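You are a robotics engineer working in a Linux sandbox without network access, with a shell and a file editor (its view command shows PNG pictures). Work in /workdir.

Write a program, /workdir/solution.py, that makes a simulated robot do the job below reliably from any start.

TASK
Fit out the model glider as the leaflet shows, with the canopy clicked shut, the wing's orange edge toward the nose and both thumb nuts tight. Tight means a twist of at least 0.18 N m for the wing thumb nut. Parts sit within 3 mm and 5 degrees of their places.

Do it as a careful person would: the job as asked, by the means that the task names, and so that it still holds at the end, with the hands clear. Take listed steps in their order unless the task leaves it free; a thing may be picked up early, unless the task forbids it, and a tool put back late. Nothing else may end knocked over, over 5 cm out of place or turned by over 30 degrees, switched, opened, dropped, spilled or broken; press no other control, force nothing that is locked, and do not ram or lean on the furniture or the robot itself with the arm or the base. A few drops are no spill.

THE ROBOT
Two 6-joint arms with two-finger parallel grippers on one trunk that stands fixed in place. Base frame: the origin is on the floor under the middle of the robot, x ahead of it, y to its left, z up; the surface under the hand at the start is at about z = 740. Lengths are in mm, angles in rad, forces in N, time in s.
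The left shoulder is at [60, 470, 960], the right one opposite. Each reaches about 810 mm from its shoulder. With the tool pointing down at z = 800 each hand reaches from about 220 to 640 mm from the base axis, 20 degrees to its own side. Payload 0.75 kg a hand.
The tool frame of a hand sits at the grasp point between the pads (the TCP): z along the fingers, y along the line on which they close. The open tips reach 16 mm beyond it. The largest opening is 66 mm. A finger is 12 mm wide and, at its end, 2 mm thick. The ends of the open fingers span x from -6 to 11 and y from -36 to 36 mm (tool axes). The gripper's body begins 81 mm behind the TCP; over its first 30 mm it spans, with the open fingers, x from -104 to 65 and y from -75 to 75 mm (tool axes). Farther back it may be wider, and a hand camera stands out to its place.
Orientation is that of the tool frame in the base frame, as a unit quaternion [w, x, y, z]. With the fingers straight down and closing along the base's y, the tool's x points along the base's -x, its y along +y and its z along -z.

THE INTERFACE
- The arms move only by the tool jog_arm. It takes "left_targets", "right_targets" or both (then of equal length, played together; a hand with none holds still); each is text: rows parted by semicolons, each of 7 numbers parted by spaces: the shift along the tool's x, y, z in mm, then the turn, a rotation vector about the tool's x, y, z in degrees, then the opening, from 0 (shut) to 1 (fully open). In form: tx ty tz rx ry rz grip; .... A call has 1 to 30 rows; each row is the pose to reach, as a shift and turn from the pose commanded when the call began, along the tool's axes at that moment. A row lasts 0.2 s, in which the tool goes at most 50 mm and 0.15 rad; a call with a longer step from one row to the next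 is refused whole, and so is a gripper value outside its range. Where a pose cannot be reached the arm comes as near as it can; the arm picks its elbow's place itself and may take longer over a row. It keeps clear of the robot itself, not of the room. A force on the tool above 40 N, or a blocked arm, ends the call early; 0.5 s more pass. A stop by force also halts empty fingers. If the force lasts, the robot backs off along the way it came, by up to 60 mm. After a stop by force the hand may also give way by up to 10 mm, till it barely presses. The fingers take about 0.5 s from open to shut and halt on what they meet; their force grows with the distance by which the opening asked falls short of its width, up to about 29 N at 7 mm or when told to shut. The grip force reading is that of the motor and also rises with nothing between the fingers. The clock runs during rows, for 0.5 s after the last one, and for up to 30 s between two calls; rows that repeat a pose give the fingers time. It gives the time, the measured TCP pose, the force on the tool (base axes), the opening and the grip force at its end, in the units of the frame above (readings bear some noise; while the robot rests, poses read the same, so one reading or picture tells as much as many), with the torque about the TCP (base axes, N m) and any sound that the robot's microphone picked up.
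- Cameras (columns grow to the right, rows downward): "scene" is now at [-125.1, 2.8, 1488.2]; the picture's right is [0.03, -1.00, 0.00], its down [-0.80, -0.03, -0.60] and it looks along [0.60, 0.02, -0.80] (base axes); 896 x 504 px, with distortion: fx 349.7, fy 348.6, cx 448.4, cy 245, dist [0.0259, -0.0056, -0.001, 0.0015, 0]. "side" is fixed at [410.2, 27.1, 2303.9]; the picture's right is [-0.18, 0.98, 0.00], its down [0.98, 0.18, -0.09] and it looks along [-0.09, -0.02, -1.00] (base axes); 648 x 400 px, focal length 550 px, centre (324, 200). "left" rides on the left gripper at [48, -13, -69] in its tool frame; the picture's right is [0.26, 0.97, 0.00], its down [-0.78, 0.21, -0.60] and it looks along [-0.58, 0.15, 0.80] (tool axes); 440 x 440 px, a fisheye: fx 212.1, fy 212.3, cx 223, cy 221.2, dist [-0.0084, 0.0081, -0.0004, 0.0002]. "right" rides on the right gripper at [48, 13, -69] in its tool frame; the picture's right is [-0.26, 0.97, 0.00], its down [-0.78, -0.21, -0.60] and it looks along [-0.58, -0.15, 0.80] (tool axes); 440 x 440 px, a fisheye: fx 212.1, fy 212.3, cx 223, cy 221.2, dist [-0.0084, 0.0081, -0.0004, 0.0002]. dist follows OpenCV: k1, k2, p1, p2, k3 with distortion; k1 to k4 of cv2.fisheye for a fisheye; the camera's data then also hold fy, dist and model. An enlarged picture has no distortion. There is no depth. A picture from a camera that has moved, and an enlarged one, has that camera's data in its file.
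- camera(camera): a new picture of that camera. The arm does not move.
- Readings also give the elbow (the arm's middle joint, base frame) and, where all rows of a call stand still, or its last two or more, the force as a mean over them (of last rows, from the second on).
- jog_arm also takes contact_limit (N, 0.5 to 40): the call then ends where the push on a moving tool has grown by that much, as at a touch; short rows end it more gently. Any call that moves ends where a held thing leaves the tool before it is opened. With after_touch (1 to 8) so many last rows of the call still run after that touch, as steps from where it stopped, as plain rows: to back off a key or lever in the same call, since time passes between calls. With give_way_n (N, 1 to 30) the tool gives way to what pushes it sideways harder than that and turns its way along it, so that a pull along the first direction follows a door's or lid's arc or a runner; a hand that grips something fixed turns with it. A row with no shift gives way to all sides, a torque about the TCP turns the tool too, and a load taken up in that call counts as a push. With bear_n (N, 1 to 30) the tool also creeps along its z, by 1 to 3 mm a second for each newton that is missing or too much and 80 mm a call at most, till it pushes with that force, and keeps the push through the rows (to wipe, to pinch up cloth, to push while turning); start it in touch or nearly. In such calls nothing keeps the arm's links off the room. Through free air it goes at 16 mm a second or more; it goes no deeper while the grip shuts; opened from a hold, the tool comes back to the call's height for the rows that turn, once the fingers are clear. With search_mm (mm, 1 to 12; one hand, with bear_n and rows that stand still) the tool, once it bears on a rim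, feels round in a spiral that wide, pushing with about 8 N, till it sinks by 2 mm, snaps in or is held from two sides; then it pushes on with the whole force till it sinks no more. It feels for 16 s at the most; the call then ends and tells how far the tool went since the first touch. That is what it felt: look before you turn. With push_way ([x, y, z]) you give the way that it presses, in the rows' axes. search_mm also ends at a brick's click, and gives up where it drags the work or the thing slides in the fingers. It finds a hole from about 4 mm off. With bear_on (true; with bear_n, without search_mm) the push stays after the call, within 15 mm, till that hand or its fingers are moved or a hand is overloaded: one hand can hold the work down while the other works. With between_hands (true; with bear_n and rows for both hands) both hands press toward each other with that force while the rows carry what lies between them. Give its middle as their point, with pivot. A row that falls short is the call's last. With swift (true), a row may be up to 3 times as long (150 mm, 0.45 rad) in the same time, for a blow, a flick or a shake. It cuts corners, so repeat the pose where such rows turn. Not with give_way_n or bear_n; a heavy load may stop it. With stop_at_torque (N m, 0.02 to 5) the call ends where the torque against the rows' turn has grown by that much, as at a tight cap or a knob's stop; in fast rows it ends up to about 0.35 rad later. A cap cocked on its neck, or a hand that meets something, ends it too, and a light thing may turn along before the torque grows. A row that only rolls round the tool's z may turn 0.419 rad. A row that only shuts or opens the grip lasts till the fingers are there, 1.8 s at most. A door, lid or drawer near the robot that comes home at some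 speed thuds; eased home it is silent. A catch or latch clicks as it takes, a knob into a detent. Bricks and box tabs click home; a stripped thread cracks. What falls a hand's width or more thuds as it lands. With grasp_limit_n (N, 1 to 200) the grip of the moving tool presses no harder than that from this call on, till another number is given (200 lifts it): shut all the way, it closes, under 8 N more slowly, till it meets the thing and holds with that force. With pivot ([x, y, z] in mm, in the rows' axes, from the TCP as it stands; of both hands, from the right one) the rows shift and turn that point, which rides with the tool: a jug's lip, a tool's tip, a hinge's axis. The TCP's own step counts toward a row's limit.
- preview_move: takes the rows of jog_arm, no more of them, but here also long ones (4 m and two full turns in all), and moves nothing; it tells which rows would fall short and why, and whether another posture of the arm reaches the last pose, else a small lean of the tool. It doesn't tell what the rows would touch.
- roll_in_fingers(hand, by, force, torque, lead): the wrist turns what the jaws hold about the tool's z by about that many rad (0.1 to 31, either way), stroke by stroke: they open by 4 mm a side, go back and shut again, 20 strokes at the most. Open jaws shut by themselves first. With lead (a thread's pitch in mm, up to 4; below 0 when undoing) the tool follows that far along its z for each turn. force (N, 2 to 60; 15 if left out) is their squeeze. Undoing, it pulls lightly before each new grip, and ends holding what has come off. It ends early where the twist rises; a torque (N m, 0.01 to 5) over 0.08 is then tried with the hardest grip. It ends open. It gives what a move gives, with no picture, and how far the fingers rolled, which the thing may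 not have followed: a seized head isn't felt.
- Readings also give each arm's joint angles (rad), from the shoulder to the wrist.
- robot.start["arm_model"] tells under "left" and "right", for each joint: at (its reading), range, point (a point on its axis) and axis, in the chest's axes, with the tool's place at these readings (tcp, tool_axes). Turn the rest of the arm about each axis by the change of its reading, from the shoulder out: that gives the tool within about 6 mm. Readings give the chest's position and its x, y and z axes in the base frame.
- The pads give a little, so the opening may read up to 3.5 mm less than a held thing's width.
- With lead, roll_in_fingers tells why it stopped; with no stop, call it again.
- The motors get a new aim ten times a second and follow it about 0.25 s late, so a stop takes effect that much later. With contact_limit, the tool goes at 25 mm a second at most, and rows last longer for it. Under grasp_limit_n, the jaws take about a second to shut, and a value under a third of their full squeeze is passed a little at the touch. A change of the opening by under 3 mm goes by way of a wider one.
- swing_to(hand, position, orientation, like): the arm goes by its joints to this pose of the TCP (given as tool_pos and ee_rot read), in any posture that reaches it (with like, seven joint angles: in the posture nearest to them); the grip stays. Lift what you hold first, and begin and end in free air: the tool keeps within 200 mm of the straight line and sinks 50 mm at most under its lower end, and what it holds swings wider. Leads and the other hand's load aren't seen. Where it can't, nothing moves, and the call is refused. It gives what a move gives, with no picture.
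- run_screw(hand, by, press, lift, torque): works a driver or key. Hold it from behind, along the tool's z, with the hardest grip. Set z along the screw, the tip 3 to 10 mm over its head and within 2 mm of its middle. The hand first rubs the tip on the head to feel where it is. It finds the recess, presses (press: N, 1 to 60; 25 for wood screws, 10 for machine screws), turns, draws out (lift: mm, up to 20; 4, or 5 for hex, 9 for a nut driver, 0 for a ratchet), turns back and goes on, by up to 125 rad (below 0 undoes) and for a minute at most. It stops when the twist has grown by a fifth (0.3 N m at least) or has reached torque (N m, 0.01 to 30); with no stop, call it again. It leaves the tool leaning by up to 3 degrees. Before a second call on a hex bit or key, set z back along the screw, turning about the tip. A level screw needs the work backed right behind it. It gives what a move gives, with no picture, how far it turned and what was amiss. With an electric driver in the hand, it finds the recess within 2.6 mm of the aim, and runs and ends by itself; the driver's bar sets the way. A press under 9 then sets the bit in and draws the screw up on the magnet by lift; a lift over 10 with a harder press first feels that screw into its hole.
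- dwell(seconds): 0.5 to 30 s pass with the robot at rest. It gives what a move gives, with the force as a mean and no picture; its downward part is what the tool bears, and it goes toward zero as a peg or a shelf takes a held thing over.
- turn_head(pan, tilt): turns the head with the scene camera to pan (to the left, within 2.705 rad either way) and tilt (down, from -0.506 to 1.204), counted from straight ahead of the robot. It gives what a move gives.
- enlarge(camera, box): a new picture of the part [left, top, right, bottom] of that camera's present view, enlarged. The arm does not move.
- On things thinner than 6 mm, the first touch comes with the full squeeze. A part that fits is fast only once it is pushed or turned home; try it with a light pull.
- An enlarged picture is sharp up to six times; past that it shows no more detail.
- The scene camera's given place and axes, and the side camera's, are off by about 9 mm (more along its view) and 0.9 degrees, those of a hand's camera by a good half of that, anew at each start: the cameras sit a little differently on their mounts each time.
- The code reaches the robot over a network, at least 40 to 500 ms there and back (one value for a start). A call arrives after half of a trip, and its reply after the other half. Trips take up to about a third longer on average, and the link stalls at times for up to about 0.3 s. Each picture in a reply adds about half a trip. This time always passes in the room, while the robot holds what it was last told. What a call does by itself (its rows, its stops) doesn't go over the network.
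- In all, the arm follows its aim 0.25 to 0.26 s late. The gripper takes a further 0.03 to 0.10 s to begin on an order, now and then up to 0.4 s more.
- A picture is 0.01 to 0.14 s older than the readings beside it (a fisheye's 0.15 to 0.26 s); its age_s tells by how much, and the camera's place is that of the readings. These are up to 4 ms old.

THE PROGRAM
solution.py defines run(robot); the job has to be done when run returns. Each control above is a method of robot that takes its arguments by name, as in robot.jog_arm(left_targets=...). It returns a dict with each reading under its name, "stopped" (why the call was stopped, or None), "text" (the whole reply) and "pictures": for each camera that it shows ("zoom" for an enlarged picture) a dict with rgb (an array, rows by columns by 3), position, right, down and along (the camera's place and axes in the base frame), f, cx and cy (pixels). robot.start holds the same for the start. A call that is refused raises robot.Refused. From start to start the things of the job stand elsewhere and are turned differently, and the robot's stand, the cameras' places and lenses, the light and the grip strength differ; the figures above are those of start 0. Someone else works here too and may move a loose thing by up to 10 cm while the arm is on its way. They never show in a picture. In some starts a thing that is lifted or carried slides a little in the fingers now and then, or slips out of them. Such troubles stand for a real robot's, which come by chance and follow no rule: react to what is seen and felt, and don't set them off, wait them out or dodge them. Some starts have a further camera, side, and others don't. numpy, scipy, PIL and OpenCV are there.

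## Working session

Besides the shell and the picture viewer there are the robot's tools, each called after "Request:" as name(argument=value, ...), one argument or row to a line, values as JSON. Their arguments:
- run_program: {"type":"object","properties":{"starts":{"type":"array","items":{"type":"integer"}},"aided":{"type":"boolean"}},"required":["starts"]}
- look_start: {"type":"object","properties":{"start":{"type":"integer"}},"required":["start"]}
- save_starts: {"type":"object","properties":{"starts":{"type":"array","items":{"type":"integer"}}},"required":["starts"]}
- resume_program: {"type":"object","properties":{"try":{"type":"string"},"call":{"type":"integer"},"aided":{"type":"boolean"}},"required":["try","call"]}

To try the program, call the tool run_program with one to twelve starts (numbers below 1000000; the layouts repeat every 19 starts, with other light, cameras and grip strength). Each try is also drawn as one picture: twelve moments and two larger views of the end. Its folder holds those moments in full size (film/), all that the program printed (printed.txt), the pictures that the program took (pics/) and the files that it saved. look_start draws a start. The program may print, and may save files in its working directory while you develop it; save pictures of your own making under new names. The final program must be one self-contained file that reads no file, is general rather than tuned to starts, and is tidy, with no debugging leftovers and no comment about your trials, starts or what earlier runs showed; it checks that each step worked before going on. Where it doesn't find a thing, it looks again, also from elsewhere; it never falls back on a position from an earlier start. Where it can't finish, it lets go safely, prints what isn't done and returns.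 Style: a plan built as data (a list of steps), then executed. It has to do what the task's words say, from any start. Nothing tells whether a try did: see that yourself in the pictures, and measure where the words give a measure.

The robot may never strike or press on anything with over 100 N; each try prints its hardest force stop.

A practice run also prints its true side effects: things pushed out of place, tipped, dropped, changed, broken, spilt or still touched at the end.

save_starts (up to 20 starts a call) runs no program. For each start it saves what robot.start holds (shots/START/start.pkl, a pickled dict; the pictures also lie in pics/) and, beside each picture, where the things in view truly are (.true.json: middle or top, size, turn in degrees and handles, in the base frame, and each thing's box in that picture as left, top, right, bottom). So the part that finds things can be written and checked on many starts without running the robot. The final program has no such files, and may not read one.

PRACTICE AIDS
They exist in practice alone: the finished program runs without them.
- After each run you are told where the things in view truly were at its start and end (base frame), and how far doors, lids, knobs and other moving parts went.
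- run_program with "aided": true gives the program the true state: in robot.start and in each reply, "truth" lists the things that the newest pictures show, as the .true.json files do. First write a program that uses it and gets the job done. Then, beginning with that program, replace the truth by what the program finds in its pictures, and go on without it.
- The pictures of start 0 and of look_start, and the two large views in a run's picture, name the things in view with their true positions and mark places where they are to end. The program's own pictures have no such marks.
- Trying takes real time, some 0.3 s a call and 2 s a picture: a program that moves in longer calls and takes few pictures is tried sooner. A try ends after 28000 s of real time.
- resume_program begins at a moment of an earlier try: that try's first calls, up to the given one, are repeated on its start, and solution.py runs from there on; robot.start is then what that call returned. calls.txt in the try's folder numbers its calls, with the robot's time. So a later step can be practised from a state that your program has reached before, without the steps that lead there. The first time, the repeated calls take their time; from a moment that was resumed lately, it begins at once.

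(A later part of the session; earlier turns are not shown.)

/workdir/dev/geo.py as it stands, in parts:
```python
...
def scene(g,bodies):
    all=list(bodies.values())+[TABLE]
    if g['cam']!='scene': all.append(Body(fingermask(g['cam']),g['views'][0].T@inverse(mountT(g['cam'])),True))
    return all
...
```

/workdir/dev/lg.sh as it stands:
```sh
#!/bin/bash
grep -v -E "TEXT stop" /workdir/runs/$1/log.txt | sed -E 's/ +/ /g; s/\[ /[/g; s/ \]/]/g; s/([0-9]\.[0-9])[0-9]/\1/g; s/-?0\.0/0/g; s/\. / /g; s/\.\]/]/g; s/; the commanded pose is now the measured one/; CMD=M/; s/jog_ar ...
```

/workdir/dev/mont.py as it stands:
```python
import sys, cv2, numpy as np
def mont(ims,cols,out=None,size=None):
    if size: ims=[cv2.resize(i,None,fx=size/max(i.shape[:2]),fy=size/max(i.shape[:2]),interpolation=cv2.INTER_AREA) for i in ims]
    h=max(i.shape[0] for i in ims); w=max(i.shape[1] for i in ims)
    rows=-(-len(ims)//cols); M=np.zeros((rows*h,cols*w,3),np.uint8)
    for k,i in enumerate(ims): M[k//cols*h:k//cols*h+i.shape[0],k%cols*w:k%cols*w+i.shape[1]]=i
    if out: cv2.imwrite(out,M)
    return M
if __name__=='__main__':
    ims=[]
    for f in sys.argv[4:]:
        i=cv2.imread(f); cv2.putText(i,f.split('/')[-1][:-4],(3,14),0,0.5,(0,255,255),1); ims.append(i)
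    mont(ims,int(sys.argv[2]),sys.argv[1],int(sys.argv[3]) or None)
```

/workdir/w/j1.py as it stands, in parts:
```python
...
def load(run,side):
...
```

View /workdir/start0/pics/000_scene.png

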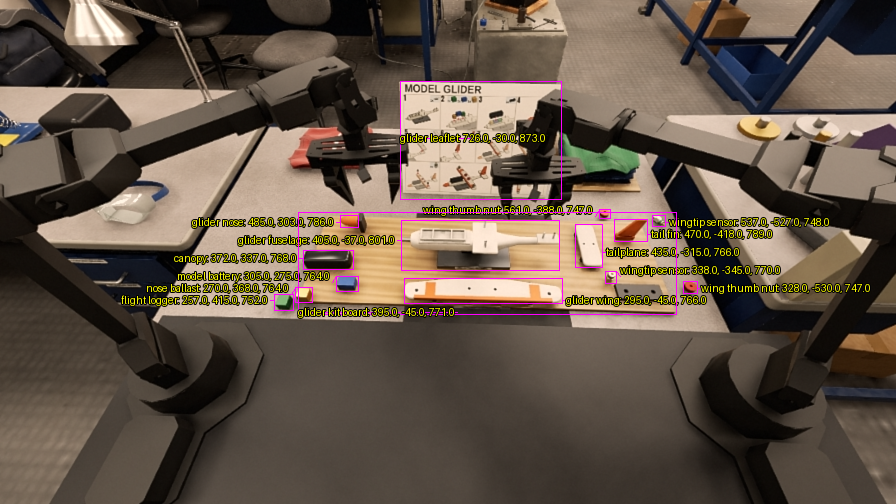

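```bash
cd /workdir && ls runs runs/009_start8 runs/009_start8/film; ls runs/009_start8/pics | head -8; for f in runs/009_start8/*.txt; do echo == $f; head -c 1500 $f; done; python3 -c "
import json,glob
d=json.load(open(glob.glob('shots/0/pics/*scene.true.json')[0])); print(json.dumps(d)[:3000])"
```

```text
runs:
002_start0
003_start0
004_start0
004_start5
005_start0
005_start5
006_start0
007_start0
008_start15
009_start0
009_start19
009_start27
009_start8
010_start0
010_start8

runs/009_start8:
calls.pkl
calls.txt
ck
film
film.png
log.txt
pics
printed.txt
solution.py

runs/009_start8/film:
00_0s.png
01_23s.png
02_39s.png
03_56s.png
04_80s.png
05_97s.png
06_110s.png
07_134s.png
08_165s.png
09_212s.png
10_249s.png
11_280s.png
000_left.json
000_left.png
000_right.json
000_right.png
000_scene.json
000_scene.png
000_side.json
000_side.png
== runs/009_start8/calls.txt
1 4.7 s jog_arm
2 4.9 s camera
3 8.4 s jog_arm
4 8.6 s camera
5 8.9 s enlarge
6 13.1 s jog_arm
7 13.3 s camera
8 17.0 s jog_arm
9 17.2 s camera
10 17.6 s enlarge
11 20.5 s jog_arm
12 23.0 s jog_arm
13 23.2 s camera
14 25.2 s jog_arm
15 26.4 s jog_arm
16 27.5 s jog_arm
17 28.6 s jog_arm
18 30.0 s jog_arm
19 34.0 s jog_arm
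20 35.5 s jog_arm
21 35.7 s camera
22 37.2 s jog_arm
23 38.3 s jog_arm
24 39.5 s jog_arm
25 40.6 s jog_arm
26 40.8 s camera
27 42.7 s jog_arm
28 44.0 s jog_arm
29 45.2 s jog_arm
30 46.3 s jog_arm
31 49.2 s jog_arm
32 49.6 s camera
33 51.3 s jog_arm
34 52.6 s jog_arm
35 53.8 s jog_arm
36 55.3 s jog_arm
37 56.4 s jog_arm
38 56.6 s camera
39 60.3 s jog_arm
40 60.5 s camera
41 62.5 s jog_arm
42 63.7 s jog_arm
43 64.9 s jog_arm
44 66.1 s jog_arm
45 67.4 s jog_arm
46 73.8 s jog_arm
47 75.1 s jog_arm
48 75.3 s camera
49 77.3 s jog_arm
50 78.4 s jog_arm
51 79.6 s jog_arm
52 80.8 s jog_arm
53 81.0 s camera
54 83.2 s jog_arm
55 84.3 s jog_arm
56 85.4 s jog_arm
57 86.6 s jog_arm
58 89.9 s jog_arm
59 90.1 s camera
60 91.9 s jog_arm
61 93.2 s jog_arm
62 94.3 s jog_arm
63 95.9 s jog_arm
64 97.0 s jog_arm
65 97.2 s camera
66 104.3 s jog_arm
67 104.5 s camera
68 106.6 s jog_arm
69 107.7 s jog_arm
70 108.9 s jog_arm
71 110.0 s jog_arm
72 111.3 s jog_arm
73 118.2 s jog_arm
74 119.5 s jog_arm
75 119.7 s camera
76 121.7 s jog_arm
77 122.8 s jog_arm
78 124.0 s jog_arm
79 125.1 s jog_arm
80 125.3 s camera
81 127.5 s jog_arm
82 128.6 s jog_arm
83 129.7 s jog_arm
84 130.8 s jog_arm
== runs/009_start8/log.txt
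[0 0] fingers 0.71
[0 0] look l d [-1.12 -5.45  4.79 -3.18  2.02 -0.12] fus [-0.69 -2.56  0.12] sup 0.43
[0 0] fingers 0.69
[0 0] look r d [ 2.69  2.74 -0.88  1.2   0.32  1.36] fus [-1.32 -0.41  0.26] sup 0.58
[2 5] look l d [-0.3   3.27 -0.33 -0.31  0.51  0.23] fus [-0.94 -1.35  0.07] sup 0.5
[5 8] fingers 0.5 [-5.62 -6.1  13.14 -0.81  0.32 -2.24]
[5 8] look l d [-4.75  0.59  2.73  0.96 -0.06 -0.72] fus [-1.07 -1.43  0.13] sup 0.13
[7 13] look r d [ 0.92 -0.56  1.09  0.3   0.54 -0.4 ] fus [-0.79 -0.34  0.12] sup 0.54
[10 17] fingers 0.33 [ 1.78  0.44  0.37  0.06 -0.01  0.  ]
[10 17] look r d [ 1.71 -1.01  2.34  0.35  0.11 -0.15] fus [-0.7   0.22  0.12] sup 0.63
[10 17] ===== ballast
[10 17] route 0.41 left [-0.13  0.01 -0.99] 26
[13 23] look l d [ 1.54 -1.92 -0.63 -0.1  -0.18 -0.33] fus [-0.7   0.22  0.12] sup 0.0
[13 23] refine ballast [-0.5  -2.74  0.02  1.24 -0.49  1.27] 0.32
[16 28] at grasp [ 0.81 -0.23  0.36  0.1   0.02 -0.8 ] [ 5.6 -2.3 -5.3]
[17 29] gap 25.5 of 26 [ 1.18  0.17  0.28 -0.13  0.11 -0.91] [ 4.9 -1.2 -1.4]
[18 30] lifted 25.5 [-0.3  1.5 -6.9]
[21 36] look l d [ 2.19  1.13  4.88 -0.13 -0.87 -0.34] fus [-0.24 -0.07 -0.11] sup 0.18 hold [-0.51  0.12 -0.76  5.38  0.97  0.44] 0.21
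[21 36] seen [-0.99  1.04 17.37  5.43  0.09  0.04]
[25 41] settled [-1.    0.08 11.61  0.14  0.42 -0.21] [-0.6 -0.6 -5.3]
[26 41] look l d [ 0.93  1.24  0.88  0.4  -0.12 -0.25] fus [-0.28 -0.31 -0.29] sup 0.22 hold [-0.62  0.3  -0.97  2.51  0.45 -0.01] 0.31
[26 41] seen [-2.33  0.37 == runs/009_start8/printed.txt
{"time_s": 0.0, "things": [{"name": "glider fuselage", "centre": [405.0, -37.0, 801.0], "size": [376.0, 92.0, 99.0], "yaw": -90.0, "tilt": 0, "foot_top_z": [752.0, 851.0], "box": [401, 220, 559, 270]}, {"name": "nose ballast", "centre": [270.0, 368.0, 764.0], "size": [24.0, 26.0, 24.0], "yaw": -4.0, "tilt": 0, "foot_top_z": [752.0, 776.0], "box": [295, 287, 312, 302]}, {"name": "model battery", "centre": [305.0, 275.0, 764.0], "size": [40.0, 26.0, 24.0], "yaw": -90.0, "tilt": 0, "foot_top_z": [752.0, 776.0], "box": [336, 276, 358, 291]}, {"name": "flight logger", "centre": [257.0, 415.0, 752.0], "size": [28.0, 26.0, 24.0], "yaw": -2.0, "tilt": 0, "foot_top_z": [740.0, 764.0], "box": [274, 294, 293, 310]}, {"name": "glider wing", "centre": [295.0, -45.0, 766.0], "size": [56.0, 354.0, 9.0], "yaw": 0.0, "tilt": 0, "foot_top_z": [762.0, 771.0], "box": [404, 278, 562, 303]}, {"name": "wingtip sensor", "centre": [537.0, -527.0, 748.0], "size": [17.0, 20.0, 36.0], "yaw": -58.0, "tilt": 90, "foot_top_z": [736.0, 761.0], "box": [652, 215, 665, 226]}, {"name": "wingtip sensor", "centre": [338.0, -345.0, 770.0], "size": [17.0, 20.0, 36.0], "yaw": 101.0, "tilt": 0, "foot_top_z": [752.0, 788.0], "box": [605, 271, 616, 283]}, {"name": "tailplane", "centre": [435.0, -315.0, 766.0], "size": [46.0, 126.0, 8.0], "yaw": -90.0, "tilt": 0, "foot_top_z": [762.0, 770.0], "box": [575, 224, 602, 267]}, {"name": "tail fin", "centre": [470.0, -418.0, 789.0], "size": [52.0, 13.0, 75.0], "yaw":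 -90.0, "tilt": 0, "foot_top_z": [752.0, 827.0], "box": [614, 219, 647, 241]}, {"name": "glider nose", "centre": [485.0, 303.0, 786.0], "size": [32.0, 32.0, 51.0], "yaw": 89.0, "tilt": 90, "foot_top_z": [769.0, 802.0], "box": [340, 215, 358, 227]}, {"name": "canopy", "centre": [372.0, 337.0, 768.0], "size": [114.0, 40.0, 32.0], "yaw": 92.0, "tilt": 0, "foot_top_z": [752.0, 784.0], "box": [303, 250, 353, 269]}, {"name": "wing thumb nut", "centre": [328.0, -530.0, 747.0], "size": [26.0, 26.0, 15.0], "yaw": -116.0, "tilt": 0, "foot_top_z": [740.0, 755.0], "box": [683, 281, 697, 293]}, {"name": "wing thumb nut", "centre": [561.0, -388.0, 747.0], "size": [26.0, 26.0, 15.0], "yaw": 29.0, "tilt": 0, "foot_top_z": [740.0, 755.0], "box": [599, 209, 610, 218]}, {"name": "glider kit board", "centre": [395.0, -45.0, 771.0], "size": [860.0, 270.0, 62.0], "yaw": -90.0, "tilt": 0, "foot_top_z": [740.0, 802.0], "box": [298, 212, 676, 314]}, {"name": "glider leaflet", "centre": [726.0, -30.0, 873.0], "size": [420.0, 193.0, 265.0], "yaw": -92.0, "tilt": 0, "foot_top_z": [740.0, 1005.0], "box": [400, 81, 561, 199]}]}
```

```bash
cd /workdir && ls w | head -80; dev/lg.sh 009_start19 | grep -E "TEXT|rolled|=====" | head -40; dev/lg.sh 009_start27 | grep -E "TEXT|rolled|=====" | head -40
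```

```text
a1.py
a2.py
all.png
b2.py
b3.py
ba.pkl
ba2.pkl
ba3.pkl
c1.py
cams.pkl
f1.py
f2.py
j1.py
j2.py
j3.py
j4.py
j5.py
j6.py
k1.py
m.png
m2.png
src_old
[10 17] ===== tailplane
[33 55] TEXT the right tool went since the first touch: [-1.8, -1.1, -19.6]
[39 62] ===== fin
[61 107] TEXT the right tool went since the first touch: [-3.5, -1.4, -12.1]
[67 113] ===== wing
[89 175] TEXT the right tool went since the first touch: [-2.7, 0.8, -0.2]
[105 203] ===== nut0
[129 247] TEXT fingers rolled: 0
[129 247] TEXT strokes: 0
[129 247] rolled [1.4 -3.2 11.9 -0.6 -0.4 0.3] [0.7 0.2 4.6] 0
[130 249] TEXT fingers rolled: 0
[130 249] TEXT strokes: 0
[130 249] rolled [1.3 -3.3 11.9 -0.6 -0.4 0.3] [0.5 -0.8 2.4] 0
[131 252] TEXT fingers rolled: 0
[131 252] TEXT strokes: 0
[131 252] rolled [1.3 -3.3 11.9 -0.6 -0.4 0.3] [0.7 -0.6 2.6] 0
[135 256] ===== nut1
[157 317] TEXT fingers rolled: 5.26
[157 317] TEXT strokes: 2
[157 317] rolled [-6.0 6.2 15.4 -8.7 -4.6 35.6] [-4.3 -5.7 0.8] 0
[158 320] TEXT fingers rolled: 0
[158 320] TEXT strokes: 0
[158 320] rolled [-5.8 6.4 15.5 -8.6 -4.7 35.6] [-3.9 -5.4 1.2] 0
[159 322] TEXT fingers rolled: 0
[159 322] TEXT strokes: 0
[159 322] rolled [-5.7 6.5 15.5 -8.6 -4.7 35.6] [-3.3 -4.8 1] 0
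[163 326] ===== sensor0
[190 378] ===== sensor1
[10 19] ===== tailplane
[39 66] ===== fin
[67 111] ===== wing
[91 178] TEXT the right tool went since the first touch: [1.2, -2.8, -23.6]
[107 200] ===== nut0
[129 258] TEXT fingers rolled: 5.26
[129 258] TEXT strokes: 2
[129 258] rolled [-2.0 4.7 15 -1.6 -3.2 36.3] [1.9 2.9 1.6] 0
[130 260] TEXT fingers rolled: 0
[130 260] TEXT strokes: 0
[130 260] rolled [-2.0 4.7 14.7 -1.6 -3.2 36.3] [1.7 2.7 1.6] 0
[131 263] TEXT fingers rolled: 0
[131 263] TEXT strokes: 0
[131 263] rolled [-2.1 4.4 14.4 -1.8 -3.1 36.3] [1.2 2.2 1.2] 0
[135 267] ===== nut1
[157 306] TEXT fingers rolled: 0
[157 306] TEXT strokes: 0
[157 306] rolled [-1.4 -1.6 9.3 -0.2 -0.4 0.4] [2.2 1.8 2.2] 0
[158 309] TEXT fingers rolled: 0
[158 309] TEXT strokes: 0
[158 309] rolled [-1.6 -1.7 8.8 -0.4 -0.4 0.4] [1.4 1.3 2] 0
[159 311] TEXT fingers rolled: 0
[159 311] TEXT strokes: 0
[159 311] rolled [-1.9 -1.8 8.6 -0.4 -0.4 0.4] [0.6 0.2 1.6] 0
[163 316] ===== sensor0
[185 359] TEXT the right tool went since the first touch: [-1.2, -1.6, -8.5]
[190 364] ===== sensor1
[213 422] TEXT the right tool went since the first touch: [1.1, 1.3, -3.4]
```

```bash
cd /workdir && python3 - <<'E'
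import pickle
for r in ('009_start19','009_start27'):
    c=pickle.load(open(f'runs/{r}/calls.pkl','rb'))
    for n,t,k,rep in c:
        if t=='roll_in_fingers': print(r,n,k,'\n',rep['text'][:900].replace('\n',' | ')[:200], '...',rep['stopped'], [ (a,b) for a,b in rep.items() if a.startswith('right') and ('torque' in a or 'gap' in a or 'joint' in a or 'grip' in a)],[l for l in rep['text'].split('\n') if not l.startswith(('left','right','chest','head'))])
E
```

```text
009_start19 129 {'hand': 'right', 'by': 15, 'lead': 1.0, 'torque': 0.25, 'force': 20} 
 t: 246.9 | left_tool_pos: [348.4, 468.9, 1059.2] | left_ee_rot: [0.023, -0.001, 1.0, -0.003] | left_wrist_force: [-0.5, -0.3, -0.4] | left_mean force: [0.17, 0.07, 0.1] | left_wrist_torque: [-0.03, -0 ... the jaws are shut, and hold nothing [('right_wrist_torque', [0.07, -0.09, -0.06]), ('right_finger_gap', 0.0), ('right_grip_force', 25.7), ('right_joint angles', [0.932, 0.66, 0.0, 1.234, -0.012, 1.183, 2.557])] ['t: 246.9', 'stops so far: 3, the hardest at 62 N', 'fingers rolled: 0.0', 'strokes: 0', 'stopped: the jaws are shut, and hold nothing']
009_start19 130 {'hand': 'right', 'by': 15, 'lead': 1.0, 'torque': 0.25, 'force': 20} 
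 t: 249.2 | left_tool_pos: [348.4, 468.9, 1059.2] | left_ee_rot: [0.023, -0.001, 1.0, -0.003] | left_wrist_force: [0.8, -0.2, -0.4] | left_mean force: [-0.15, -0.04, 0.0] | left_wrist_torque: [0.03, 0. ... the jaws are shut, and hold nothing [('right_wrist_torque', [0.1, -0.09, -0.08]), ('right_finger_gap', 0.0), ('right_grip_force', 25.6), ('right_joint angles', [0.932, 0.66, 0.0, 1.234, -0.012, 1.183, 2.557])] ['t: 249.2', 'stops so far: 3, the hardest at 62 N', 'fingers rolled: 0.0', 'strokes: 0', 'stopped: the jaws are shut, and hold nothing']
009_start19 131 {'hand': 'right', 'by': 15, 'lead': 1.0, 'torque': 0.25, 'force': 20} 
 t: 251.5 | left_tool_pos: [348.4, 468.9, 1059.2] | left_ee_rot: [0.023, -0.001, 1.0, -0.003] | left_wrist_force: [-0.3, 0.9, 0.0] | left_mean force: [0.02, 0.17, -0.06] | left_wrist_torque: [-0.01, 0. ... the jaws are shut, and hold nothing [('right_wrist_torque', [0.09, -0.09, -0.07]), ('right_finger_gap', 0.0), ('right_grip_force', 25.8), ('right_joint angles', [0.932, 0.66, 0.0, 1.234, -0.012, 1.183, 2.557])] ['t: 251.5', 'stops so far: 3, the hardest at 62 N', 'fingers rolled: 0.0', 'strokes: 0', 'stopped: the jaws are shut, and hold nothing']
009_start19 157 {'hand': 'right', 'by': 15, 'lead': 1.0, 'torque': 0.25, 'force': 20} 
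 t: 317.1 | left_tool_pos: [348.4, 468.9, 1059.2] | left_ee_rot: [0.023, -0.001, 1.0, -0.003] | left_wrist_force: [0.8, -0.1, -0.2] | left_mean force: [0.1, -0.09, 0.13] | left_wrist_torque: [-0.01, -0 ... the grip shut on nothing [('right_wrist_torque', [0.1, 0.04, 0.08]), ('right_finger_gap', 0.0), ('right_grip_force', 0.1), ('right_joint angles', [0.909, 0.639, 0.0, 1.267, -0.162, 0.991, 2.995])] ['t: 317.1', 'stops so far: 3, the hardest at 62 N', 'fingers rolled: 5.236', 'strokes: 2', 'stopped: the grip shut on nothing']
009_start19 158 {'hand': 'right', 'by': 15, 'lead': 1.0, 'torque': 0.25, 'force': 20} 
 t: 319.5 | left_tool_pos: [348.4, 468.9, 1059.2] | left_ee_rot: [0.023, -0.001, 1.0, -0.003] | left_wrist_force: [-0.1, -0.3, -0.4] | left_mean force: [0.05, 0.11, 0.0] | left_wrist_torque: [0.01, 0.0 ... the jaws are shut, and hold nothing [('right_wrist_torque', [0.14, 0.03, 0.07]), ('right_finger_gap', 0.0), ('right_grip_force', 0.0), ('right_joint angles', [0.909, 0.641, 0.0, 1.265, -0.162, 0.991, 2.997])] ['t: 319.5', 'stops so far: 3, the hardest at 62 N', 'fingers rolled: 0.0', 'strokes: 0', 'stopped: the jaws are shut, and hold nothing']
009_start19 159 {'hand': 'right', 'by': 15, 'lead': 1.0, 'torque': 0.25, 'force': 20} 
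 t: 321.8 | left_tool_pos: [348.4, 468.9, 1059.2] | left_ee_rot: [0.023, -0.001, 1.0, -0.003] | left_wrist_force: [0.4, -0.2, 0.6] | left_mean force: [-0.08, 0.12, 0.02] | left_wrist_torque: [0.01, -0. ... the jaws are shut, and hold nothing [('right_wrist_torque', [0.1, -0.02, 0.11]), ('right_finger_gap', 0.0), ('right_grip_force', 0.0), ('right_joint angles', [0.911, 0.641, 0.0, 1.265, -0.162, 0.991, 2.997])] ['t: 321.8', 'stops so far: 3, the hardest at 62 N', 'fingers rolled: 0.0', 'strokes: 0', 'stopped: the jaws are shut, and hold nothing']
009_start27 129 {'hand': 'right', 'by': 15, 'lead': 1.0, 'torque': 0.25, 'force': 20} 
 t: 257.9 | left_tool_pos: [350.6, 471.2, 1059.2] | left_ee_rot: [0.025, 0.001, 1.0, -0.003] | left_wrist_force: [0.1, -0.3, -0.7] | left_mean force: [0.05, 0.03, 0.01] | left_wrist_torque: [0.02, -0.0 ... the grip shut on nothing [('right_wrist_torque', [-0.06, 0.09, 0.01]), ('right_finger_gap', 0.0), ('right_grip_force', 25.0), ('right_joint angles', [1.007, 0.757, 0.0, 1.035, -0.04, 1.244, 2.997])] ['t: 257.9', 'fingers rolled: 5.236', 'strokes: 2', 'stopped: the grip shut on nothing']
009_start27 130 {'hand': 'right', 'by': 15, 'lead': 1.0, 'torque': 0.25, 'force': 20} 
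 t: 260.3 | left_tool_pos: [350.6, 471.2, 1059.2] | left_ee_rot: [0.025, 0.001, 1.0, -0.003] | left_wrist_force: [0.3, 0.2, 0.3] | left_mean force: [0.1, -0.23, -0.18] | left_wrist_torque: [-0.01, -0.0 ... the jaws are shut, and hold nothing [('right_wrist_torque', [-0.05, 0.05, 0.0]), ('right_finger_gap', 0.0), ('right_grip_force', 25.6), ('right_joint angles', [1.007, 0.757, 0.0, 1.035, -0.04, 1.244, 2.997])] ['t: 260.3', 'fingers rolled: 0.0', 'strokes: 0', 'stopped: the jaws are shut, and hold nothing']
009_start27 131 {'hand': 'right', 'by': 15, 'lead': 1.0, 'torque': 0.25, 'force': 20} 
 t: 262.7 | left_tool_pos: [350.6, 471.2, 1059.2] | left_ee_rot: [0.025, 0.001, 1.0, -0.003] | left_wrist_force: [-0.6, -0.2, 0.4] | left_mean force: [-0.07, -0.04, 0.06] | left_wrist_torque: [0.01, 0. ... the jaws are shut, and hold nothing [('right_wrist_torque', [-0.06, 0.05, 0.02]), ('right_finger_gap', 0.0), ('right_grip_force', 26.0), ('right_joint angles', [1.007, 0.757, 0.0, 1.037, -0.04, 1.244, 2.997])] ['t: 262.7', 'fingers rolled: 0.0', 'strokes: 0', 'stopped: the jaws are shut, and hold nothing']
009_start27 157 {'hand': 'right', 'by': 15, 'lead': 1.0, 'torque': 0.25, 'force': 20} 
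 t: 306.4 | left_tool_pos: [350.6, 471.2, 1059.2] | left_ee_rot: [0.025, 0.001, 1.0, -0.003] | left_wrist_force: [-0.6, 0.1, 0.6] | left_mean force: [-0.14, -0.12, 0.04] | left_wrist_torque: [0.0, 0.01 ... the jaws are shut, and hold nothing [('right_wrist_torque', [-0.03, 0.08, 0.05]), ('right_finger_gap', 0.0), ('right_grip_force', 26.2), ('right_joint angles', [0.848, 0.82, 0.0, 0.967, 0.187, 1.129, 2.354])] ['t: 306.4', 'stops so far: 3, the hardest at 62 N', 'fingers rolled: 0.0', 'strokes: 0', 'stopped: the jaws are shut, and hold nothing']
009_start27 158 {'hand': 'right', 'by': 15, 'lead': 1.0, 'torque': 0.25, 'force': 20} 
 t: 308.9 | left_tool_pos: [350.6, 471.2, 1059.2] | left_ee_rot: [0.025, 0.001, 1.0, -0.003] | left_wrist_force: [0.7, -0.1, 0.0] | left_mean force: [-0.47, 0.1, 0.07] | left_wrist_torque: [0.02, -0.03 ... the jaws are shut, and hold nothing [('right_wrist_torque', [-0.06, 0.09, 0.06]), ('right_finger_gap', 0.0), ('right_grip_force', 25.4), ('right_joint angles', [0.85, 0.82, 0.0, 0.967, 0.187, 1.129, 2.354])] ['t: 308.9', 'stops so far: 3, the hardest at 62 N', 'fingers rolled: 0.0', 'strokes: 0', 'stopped: the jaws are shut, and hold nothing']
009_start27 159 {'hand': 'right', 'by': 15, 'lead': 1.0, 'torque': 0.25, 'force': 20} 
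 t: 311.3 | left_tool_pos: [350.6, 471.2, 1059.2] | left_ee_rot: [0.025, 0.001, 1.0, -0.003] | left_wrist_force: [-0.7, -0.6, 0.6] | left_mean force: [0.0, 0.14, 0.01] | left_wrist_torque: [-0.01, 0.0, ... the jaws are shut, and hold nothing [('right_wrist_torque', [0.07, 0.0, 0.03]), ('right_finger_gap', 0.0), ('right_grip_force', 25.9), ('right_joint angles', [0.85, 0.82, 0.0, 0.969, 0.187, 1.129, 2.354])] ['t: 311.3', 'stops so far: 3, the hardest at 62 N', 'fingers rolled: 0.0', 'strokes: 0', 'stopped: the jaws are shut, and hold nothing']
```

View /workdir/runs/009_start27/film.png

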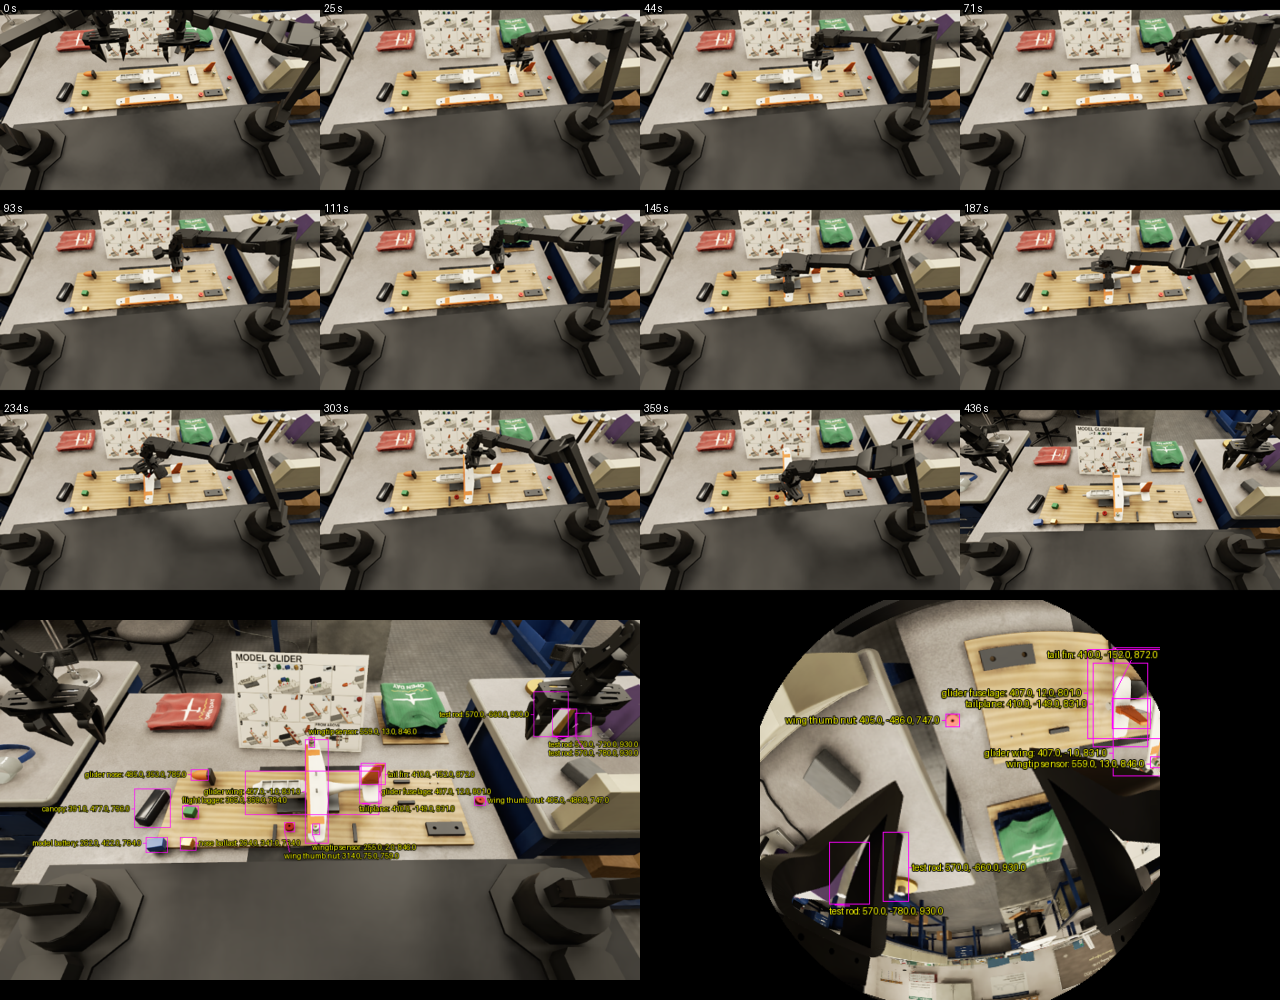

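```bash
cd /workdir && for r in 009_start19 009_start27 009_start0 009_start8; do echo $r; dev/lg.sh $r | grep -B2 -A1 -E "STOPPED" | cut -c1-220 | head -24; done; dev/lg.sh 009_start27 | sed -n '/===== nut0/,/rolled/p' | cut -c1-160
```

```text
009_start19
[32 50] look r d [0 0 -0.1 0 0 0] fus [-0.1 0.3 0] sup 0.6 hold [0 0 0 -0.3 -0.1 0] 0.7
[32 50] seen [1.9 1.6 19.7 0 -0.6 0.3]
[33 55] STOPPED row 3 (right hand): it sank and bears again, or is held from two sides; CMD=M
[33 55] TEXT the right tool went since the first touch: [-1.8, -1.1, -19.6]
--
[60 93] look r d [0 0.1 0 0 0 0] fus [0.1 0.4 0.1] sup 0.4 hold [0 0 0.1 -0.1 0 0] 0.6
[60 93] seen [1.6 2.0 14.1 0.9 -0.8 0]
[61 107] STOPPED row 3 (right hand): it sank and bears again, or is held from two sides; CMD=M
[61 107] TEXT the right tool went since the first touch: [-3.5, -1.4, -12.1]
--
[108 212] look r d [0.1 -0.6 -0.8 -0.1 0 0.2] fus [0 0.4 -0.1] sup 0
[108 212] refine nut [0 -0.3 -0.8 -1.0 -0.5 3.6] 0.8
[109 215] STOPPED row 4 (right hand): the force on the tool passed its limit at 62 N; CMD=M
[110 216] STOPPED row 2 (right hand): the force on the tool passed its limit at 51 N; CMD=M
[111 217] STOPPED row 2 (right hand): the force on the tool passed its limit at 51 N; CMD=M
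[111 217] at grasp [-12.9 4.6 -26.9 1.0 2.4 0.9] [1.1 -1 0.7]
--
[127 242] seen [2.7 -3.9 11.9 -0.6 -0.2 0.3]
[128 244] push [1.5 -3.2 11.8 -0.6 -0.4 0.3] [3 2.4 10.4]
[129 247] STOPPED roll_in_fingers the jaws are shut, and hold nothing
[129 247] TEXT fingers rolled: 0
[129 247] TEXT strokes: 0
[129 247] rolled [1.4 -3.2 11.9 -0.6 -0.4 0.3] [0.7 0.2 4.6] 0
[130 249] STOPPED roll_in_fingers the jaws are shut, and hold nothing
009_start27
[90 160] look r d [0.1 -0.5 0.1 0 0 0] fus [0.4 -0.4 0] sup 0.5 hold [0 0 0 0 0 0] 0.7
[90 160] seen [-2.0 4 24.3 0.8 -0.4 0]
[91 178] STOPPED row 3 (right hand): it sank and bears again, or is held from two sides; CMD=M
[91 178] TEXT the right tool went since the first touch: [1.2, -2.8, -23.6]
--
[128 236] look r d [0.2 -0.3 0 0 0 0] fus [-0.2 -0.4 -0.6] sup 0.4 hold [0 0 0 0 0 0] 0.6
[128 236] seen [-0.1 1.7 16.0 0.7 -0.7 0.6]
[129 258] STOPPED roll_in_fingers the grip shut on nothing
[129 258] TEXT fingers rolled: 5.26
[129 258] TEXT strokes: 2
[129 258] rolled [-2.0 4.7 15 -1.6 -3.2 36.3] [1.9 2.9 1.6] 0
[130 260] STOPPED roll_in_fingers the jaws are shut, and hold nothing
[130 260] TEXT fingers rolled: 0
[130 260] TEXT strokes: 0
[130 260] rolled [-2.0 4.7 14.7 -1.6 -3.2 36.3] [1.7 2.7 1.6] 0
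[131 263] STOPPED roll_in_fingers the jaws are shut, and hold nothing
[131 263] TEXT fingers rolled: 0
--
[137 272] look r d [1.3 0 -0.3 0 -0.2 0] fus [-1.1 -0.5 -1.5] sup 0
[137 272] refine nut [0.5 -0.5 -0.7 -1.9 0.4 5.2] 0.7
[138 275] STOPPED row 4 (right hand): the force on the tool passed its limit at 59 N; CMD=M
[139 276] STOPPED row 2 (right hand): the force on the tool passed its limit at 62 N; CMD=M
[140 278] STOPPED row 2 (right hand): the force on the tool passed its limit at 60 N; CMD=M
[140 278] at grasp [-9.2 0.1 -31.9 0.2 1.7 1.4] [-1.9 1.2 2.5]
009_start0
[32 49] look l d [-0.4 0 -0.2 0 0.1 0] fus [-0.2 0.4 0] sup 0.5 hold [-0.1 -1.4 1.1 -2.0 0 -0.4] 0.6
[32 49] seen [0.5 -3.8 8.8 -2.2 -0.2 -0.2]
[33 55] STOPPED row 3 (left hand): it sank and bears again, or is held from two sides; CMD=M
[33 55] TEXT the left tool went since the first touch: [0, -3.3, -5.2]
--
[72 129] look l d [-0.3 0.8 -0.2 0.1 0.1 0] fus [2.8 -3.1 -1.9] sup 0
[72 129] refine logger [-0.1 0.5 -1.4 -0.2 0.9 0.5] 0.7
[73 132] STOPPED row 4 (left hand): the force on the tool passed its limit at 57 N; CMD=M
[74 133] STOPPED row 2 (left hand): the force on the tool passed its limit at 46 N; CMD=M
[75 134] at grasp [-0.2 2.1 -2.1 0.2 0.3 0.4] [-6.1 -0.4 3.1]
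--
[119 198] look l d [0 0.2 0 0 0 0] fus [3.5 -3.3 -2.1] sup 0.6 hold [0 0.1 0 0 0 0] 0.9
[119 198] seen [1.5 -1.3 9.9 0 -0.3 0]
[120 213] STOPPED row 3 (left hand): it sank and bears again, or is held from two sides; CMD=M
[120 213] TEXT the left tool went since the first touch: [-3.4, 4.2, -8.7]
--
[166 273] look l d [-0.2 0 -0.3 0 0 0] fus [3.1 -2.0 -1.7] sup 0.1 hold [0.2 0 -6.0 10.8 -0.3 0.2] 0.8
[166 273] seen [5.1 25.4 -3.2 11.2 -0.3 0.6]
[167 278] STOPPED row 3 (left hand): it sank and bears again, or is held from two sides; CMD=M
[167 278] TEXT the left tool went since the first touch: [-5.9, -19.0, 1.6]
009_start8
[159 254] look l d [0.1 -0.1 0 0 0 0] fus [4.3 3.4 0.9] sup 0.2 hold [0 0 0 0 -0.3 0.1] 0.6
[159 254] seen [1.5 28.1 -1.7 0.4 -0.7 1.3]
[160 261] STOPPED row 3 (left hand): it sank and bears again, or is held from two sides; CMD=M
[160 261] TEXT the left tool went since the first touch: [-3.5, -13.8, 0.2]
[107 200] ===== nut0
[107 200] route 0 right [0 -0.1 -0.9] 25.5
[109 206] look r d [-0.1 0.2 0.2 0 0 0.1] fus [-0.3 -0.2 -0.4] sup 0.4
[109 206] refine nut [0.1 0.4 -0.7 1.2 -1.0 -2.9] 0.7
[112 212] at grasp [-0.2 -0.4 1.3 -0.1 0.1 0] [0.3 -0.1 3.1]
[113 213] gap 23.1 of 25.5 [-0.7 -0.6 1.7 -0.3 0.2 -0.1] [1.4 0.4 3.3]
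[114 215] lifted 23.1 [-0.1 0.2 -5.8]
[117 222] look r d [0.5 -0.5 -0.1 0 0 0] fus [-0.2 -0.3 -0.3] sup 0.5 hold [1.1 0.2 1.5 0 -2.2 -0.2] 0.6
[117 222] seen [0.1 3.4 34.8 1.4 -2.9 -0.2]
[121 228] settled [-2.7 0.2 17.7 -0.5 -0.1 0.4] [-0.4 -2.2 -3.2]
[122 228] look r d [0.2 0.1 0.2 0 0 0] fus [-0.1 -0.4 -0.4] sup 0.4 hold [0.3 0 0.4 -0.4 -0.6 0] 0.6
[122 228] seen [-4.1 0.4 18.2 -0.7 -0.9 0.6]
[126 234] settled [0.9 1.2 22.9 0.2 -0.2 0.4] [-6.7 -9.5 -2]
[127 236] down [1.2 1.8 16.3 0.5 -0.7 0.4] [4.1 5.1 1.6]
[128 236] look r d [0.2 -0.3 0 0 0 0] fus [-0.2 -0.4 -0.6] sup 0.4 hold [0 0 0 0 0 0] 0.6
[128 236] seen [-0.1 1.7 16.0 0.7 -0.7 0.6]
[129 258] STOPPED roll_in_fingers the grip shut on nothing
[129 258] TEXT fingers rolled: 5.26
```

```bash
cd /workdir && python3 - <<'E'
import json,glob
for K in range(19):
    th=json.load(open(glob.glob(f'shots/{K}/pics/*scene.true.json')[0]))['things']; B=[x for x in th if 'board' in x['name']][0]['centre']
    s=[]
    for t in th:
        if t['name'] in('wing thumb nut','wingtip sensor'): s.append('%s(%d,%d,%d)t%d'%(t['name'][-3:],t['centre'][0]-B[0],t['centre'][1]-B[1],t['centre'][2]-752,t['tilt']))
    print(K,B[:2],*s)
E
```

```text
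0 [395.0, -45.0] sor(142,-482,-4)t90 sor(-57,-300,18)t0 nut(-67,-485,-5)t0 nut(166,-343,-5)t0
1 [495.0, -95.0] sor(-117,-228,18)t0 sor(102,-197,18)t0 nut(158,-264,-5)t0 nut(-153,-283,-5)t0
2 [351.0, -94.0] sor(168,-286,6)t0 sor(84,-475,6)t0 nut(-21,-475,-5)t0 nut(-109,-438,0)t58
3 [445.0, -95.0] sor(-48,-324,18)t0 sor(-38,-419,18)t0 nut(5,-496,-5)t0 nut(-155,-194,-5)t0
4 [395.0, -45.0] sor(-43,-470,6)t0 sor(168,-283,6)t0 nut(146,-247,-2)t28 nut(-37,-324,7)t0
5 [495.0, -45.0] sor(-132,-243,18)t0 sor(162,-328,6)t0 nut(-58,-458,-5)t0 nut(127,-145,7)t0
6 [395.0, -45.0] sor(74,-216,18)t0 sor(96,-453,6)t0 nut(-81,-478,-5)t0 nut(177,-317,-5)t180
7 [395.0, -95.0] sor(157,-322,6)t0 sor(68,-205,18)t0 nut(112,-453,-5)t0 nut(30,-401,7)t0
8 [395.0, 5.0] sor(-76,-449,6)t0 sor(38,-396,18)t0 nut(-99,-286,7)t0 nut(10,-491,-5)t0
9 [495.0, 55.0] sor(-77,-274,18)t0 sor(-107,-228,18)t0 nut(32,-412,7)t0 nut(-136,-473,-5)t0
10 [381.0, 55.0] sor(22,-468,6)t0 sor(90,-463,6)t0 nut(-56,-464,-5)t0 nut(201,-313,-5)t0
11 [395.0, -95.0] sor(-61,-478,-4)t90 sor(114,-343,18)t0 nut(91,-147,7)t0 nut(16,-447,-5)t0
12 [345.0, -95.0] sor(56,-206,18)t0 sor(92,-170,18)t0 nut(-101,-460,-5)t0 nut(-54,-462,-5)t0
13 [395.0, -45.0] sor(-156,-248,6)t0 sor(63,-445,6)t0 nut(10,-412,7)t0 nut(-128,-444,0)t90
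14 [495.0, 5.0] sor(170,-271,6)t0 sor(-74,-467,6)t0 nut(122,-392,7)t0 nut(-147,-387,-2)t43
15 [395.0, -45.0] sor(-84,-260,18)t0 sor(-133,-208,18)t0 nut(175,-191,-5)t0 nut(-148,-320,0)t90
16 [445.0, 55.0] sor(131,-349,18)t0 sor(115,-393,18)t0 nut(160,-395,-5)t0 nut(-150,-330,-5)t0
17 [395.0, -45.0] sor(-98,-443,-1)t110 sor(43,-395,18)t0 nut(-48,-484,-5)t0 nut(-110,-224,7)t0
18 [345.0, -95.0] sor(-95,-237,18)t0 sor(8,-451,6)t0 nut(155,-212,-5)t0 nut(83,-470,-5)t0
```

```bash
cd /workdir && python3 - <<'E'
import pickle, numpy as np
np.set_printoptions(precision=3,suppress=True,linewidth=200)
for r,a,b,s in (('009_start19',106,113,'right'),('009_start27',135,142,'right'),('009_start0',70,77,'left')):
    c=pickle.load(open(f'runs/{r}/calls.pkl','rb'))
    print(r)
    for n,t,k,rep in c:
        if a<=n<=b and t=='jog_arm':
            print(n,'rows',k[s+'_targets'][-260:]); print('   ',rep[s+'_tool_pos'],rep[s+'_wrist_force'],rep[s+'_wrist_torque'],rep[s+'_joint angles'],rep[s+'_finger_gap'],rep['stopped'])
E
```

```text
009_start19
106 rows 44 442.106 -67.556 32.246 -8.121 -174.446 1.000; 23.007 454.144 -70.117 31.341 -9.041 -166.830 1.000; 12.997 465.347 -72.669 30.442 -9.907 -159.211 1.000; 2.568 475.698 -75.191 29.550 -10.722 -151.588 1.000; -8.225 485.185 -77.664 28.665 -11.487 -143.961 1.000
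    [345.2, -524.9, 942.6] [9.3, -1.0, 0.1] [-0.07, 0.05, 0.1] [-0.195, -0.066, 0.0, 2.056, 0.009, 1.267, 0.421] 66.0 None
107 rows 385 0.770 7.604 1.000; 0.430 -11.594 39.090 -0.169 1.434 6.580 1.000; -2.616 -10.140 75.846 -0.291 1.503 6.320 1.000; -5.604 -8.584 112.603 -0.443 1.586 6.079 1.000; -8.542 -6.947 149.360 -0.619 1.679 5.867 1.000; -8.542 -6.947 149.360 -0.619 1.679 5.867 1.000
    [336.1, -533.3, 799.6] [1.9, -0.1, 3.0] [0.02, 0.09, -0.05] [-0.246, 0.234, 0.0, 2.265, 0.042, 0.766, 0.457] 66.0 None
109 rows -0.081 1.202 9.997 0.292 -0.533 -0.012 0.720; 0.185 2.365 19.995 0.544 -1.063 -0.058 0.720; -0.457 3.574 29.913 0.182 -0.864 -0.381 0.720; -1.662 3.739 39.852 0.128 -0.834 -0.356 0.720
    [338.4, -535.4, 788.5] [-1.4, 2.9, 4.7] [-0.53, 0.04, -0.17] [-0.241, 0.26, 0.0, 2.281, 0.021, 0.693, 0.496] 48.0 stopped in row 4 (right hand): the force on the tool passed its limit at 62 N (the readings are from after the stop); the commanded pose is now the measured one
110 rows 6.912 -5.576 30.938 0.238 1.309 -0.135 0.720; 6.912 -5.576 30.938 0.238 1.309 -0.135 0.720
    [341.6, -536.9, 788.5] [0.3, -0.4, 0.2] [0.04, 0.07, -0.06] [-0.243, 0.255, 0.0, 2.286, 0.021, 0.67, 0.503] 48.0 stopped in row 2 (right hand): the force on the tool passed its limit at 51 N (the readings are from after the stop); the commanded pose is now the measured one
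111 rows 10.755 -7.132 30.991 0.938 2.377 -0.635 0.720; 10.755 -7.132 30.991 0.938 2.377 -0.635 0.720
    [343.6, -538.5, 788.7] [1.1, -1.0, 0.7] [0.07, 0.06, -0.06] [-0.244, 0.253, 0.0, 2.288, 0.016, 0.654, 0.51] 48.0 stopped in row 2 (right hand): the force on the tool passed its limit at 51 N (the readings are from after the stop); the commanded pose is now the measured one
112 rows 0.000 0.000 0.000 0.000 0.000 0.000 0.000
    [342.8, -538.6, 788.6] [-4.8, 1.3, 2.0] [-0.07, -0.07, 0.0] [-0.244, 0.253, 0.0, 2.288, 0.014, 0.658, 0.51] 0.0 None
113 rows -4.063 1.959 -12.246 -0.363 -1.000 0.036 0.000; -7.395 3.492 -24.704 -0.686 -1.936 0.084 0.000; -6.328 2.967 -37.700 -0.610 -1.984 0.123 0.000; -5.264 2.415 -50.694 -0.538 -2.030 0.173 0.000
    [345.6, -540.6, 830.4] [-1.1, -0.7, -5.1] [0.06, -0.05, 0.03] [-0.243, 0.133, 0.0, 2.258, 0.002, 0.796, 0.518] 0.0 None
009_start27
136 rows ; -438.624 234.331 -32.598 12.558 7.265 -51.256 1.000; -443.366 231.547 7.141 13.587 7.603 -51.216 1.000; -447.861 229.356 46.954 13.584 7.741 -51.374 1.000; -452.315 227.106 86.769 13.573 7.892 -51.512 1.000; -452.315 227.106 86.769 13.573 7.892 -51.512 1.000
    [412.6, -486.3, 799.1] [0.8, 1.5, 4.0] [-0.14, 0.1, -0.12] [-0.164, 0.424, 0.0, 1.958, 0.257, 0.951, 0.724] 66.0 None
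138 rows 0.691 3.567 10.545 0.541 -0.458 -0.067 0.720; -2.853 0.823 20.505 1.740 -1.793 0.212 0.720; -4.200 2.130 30.178 1.414 -1.449 -0.249 0.720; -7.291 3.343 39.453 1.263 -1.514 -0.310 0.720
    [414.9, -489.8, 791.8] [-0.9, 1.7, 1.3] [-0.27, 0.12, -0.06] [-0.152, 0.435, 0.0, 1.962, 0.216, 0.909, 0.775] 47.7 stopped in row 4 (right hand): the force on the tool passed its limit at 59 N (the readings are from after the stop); the commanded pose is now the measured one
139 rows -2.801 -9.827 37.149 2.409 0.346 -1.231 0.720; -2.801 -9.827 37.149 2.409 0.346 -1.231 0.720
    [415.5, -490.9, 791.2] [-3.3, 1.0, 2.3] [-0.32, -0.05, -0.14] [-0.148, 0.435, 0.0, 1.963, 0.204, 0.901, 0.789] 47.7 stopped in row 2 (right hand): the force on the tool passed its limit at 62 N (the readings are from after the stop); the commanded pose is now the measured one
140 rows -2.949 -10.607 36.327 1.941 1.318 -0.649 0.720; -2.949 -10.607 36.327 1.941 1.318 -0.649 0.720
    [416.0, -491.9, 791.2] [-1.9, 1.2, 2.5] [-0.21, 0.08, -0.14] [-0.148, 0.435, 0.0, 1.963, 0.201, 0.895, 0.798] 47.7 stopped in row 2 (right hand): the force on the tool passed its limit at 60 N (the readings are from after the stop); the commanded pose is now the measured one
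141 rows 0.000 0.000 0.000 0.000 0.000 0.000 0.000
    [416.3, -492.1, 791.1] [4.9, 0.0, 4.6] [-0.52, 0.36, -0.09] [-0.148, 0.433, 0.0, 1.963, 0.201, 0.894, 0.798] 0.0 None
142 rows -0.822 3.623 -12.998 -0.766 -0.734 -0.041 0.000; -1.372 6.845 -26.112 -1.524 -1.475 -0.072 0.000; 1.528 6.104 -39.294 -1.495 -1.529 -0.008 0.000; 4.440 5.358 -52.474 -1.469 -1.582 0.058 0.000
    [420.1, -493.0, 836.1] [-0.4, 0.1, -4.7] [0.03, -0.06, 0.05] [-0.148, 0.33, 0.0, 1.937, 0.18, 1.004, 0.82] 0.0 None
009_start0
71 rows 038 140.919 -12.703 -18.022 10.685 85.015 1.000; -361.978 170.143 -10.607 -18.300 13.854 92.055 1.000; -362.594 175.725 29.415 -19.079 14.778 92.246 1.000; -362.769 180.175 69.603 -18.897 15.067 92.551 1.000; -362.769 180.175 69.603 -18.897 15.067 92.551 1.000
    [256.3, 402.7, 804.7] [2.3, -1.4, 3.9] [0.12, 0.07, 0.04] [0.29, 0.134, 0.0, 2.436, 0.058, 0.843, 0.087] 66.0 None
73 rows -6.748 -6.910 8.628 0.572 -0.649 0.623 0.727; -13.322 0.618 16.637 0.486 -0.229 0.018 0.727; -9.625 -0.376 27.921 0.827 0.631 -0.284 0.727; -11.614 -0.854 39.346 0.948 0.784 -0.279 0.727
    [257.7, 403.5, 780.7] [-0.2, 0.7, 6.6] [0.21, -0.08, 0.17] [0.278, 0.229, 0.0, 2.435, 0.07, 0.761, 0.075] 47.9 stopped in row 4 (left hand): the force on the tool passed its limit at 57 N (the readings are from after the stop); the commanded pose is now the measured one
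74 rows -13.043 15.399 11.765 -0.636 0.277 -0.248 0.727; -13.043 15.399 11.765 -0.636 0.277 -0.248 0.727
    [258.0, 409.7, 777.0] [3.0, 0.5, -5.7] [-0.01, -0.07, -0.1] [0.258, 0.251, 0.0, 2.426, 0.054, 0.77, 0.066] 47.9 stopped in row 2 (left hand): the force on the tool passed its limit at 46 N (the readings are from after the stop); the commanded pose is now the measured one
75 rows -12.755 9.108 7.931 -0.159 -1.016 -0.189 0.727; -12.755 9.108 7.931 -0.159 -1.016 -0.189 0.727
    [266.4, 414.1, 769.0] [-6.1, -0.4, 3.1] [0.02, 0.06, 0.12] [0.237, 0.283, 0.0, 2.414, 0.045, 0.73, 0.052] 47.9 None
76 rows 0.000 0.000 0.000 0.000 0.000 0.000 0.000
    [267.2, 414.5, 768.7] [-2.9, -1.0, 3.3] [0.06, 0.13, 0.04] [0.236, 0.283, 0.0, 2.414, 0.044, 0.728, 0.054] 23.0 None
77 rows -1.768 -0.909 -12.943 0.026 -1.351 -0.249 0.000; -2.650 -1.716 -25.932 0.052 -2.636 -0.494 0.000; 1.445 -1.339 -38.364 -0.052 -2.652 -0.597 0.000; 5.548 -0.975 -50.794 -0.152 -2.667 -0.707 0.000
    [272.1, 414.2, 814.8] [-0.6, -0.5, -4.9] [-0.06, -0.05, 0.05] [0.236, 0.113, 0.0, 2.402, 0.031, 0.88, 0.07] 23.0 None
```

```bash
cd /workdir && ls shots/0/pics shots/9/pics; python3 dev/mont.py w/m.png 2 896 shots/{9,12,8,1}/pics/000_scene.png; python3 dev/mont.py w/m2.png 2 800 $(ls shots/*/pics/000_side.png | head -4)
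```

```text
shots/0/pics:
000_left.json
000_left.png
000_left.true.json
000_right.json
000_right.png
000_right.true.json
000_scene.json
000_scene.png
000_scene.true.json
000_side.json
000_side.png
000_side.true.json

shots/9/pics:
000_left.json
000_left.png
000_left.true.json
000_right.json
000_right.png
000_right.true.json
000_scene.json
000_scene.png
000_scene.true.json
000_side.json
000_side.png
000_side.true.json
```

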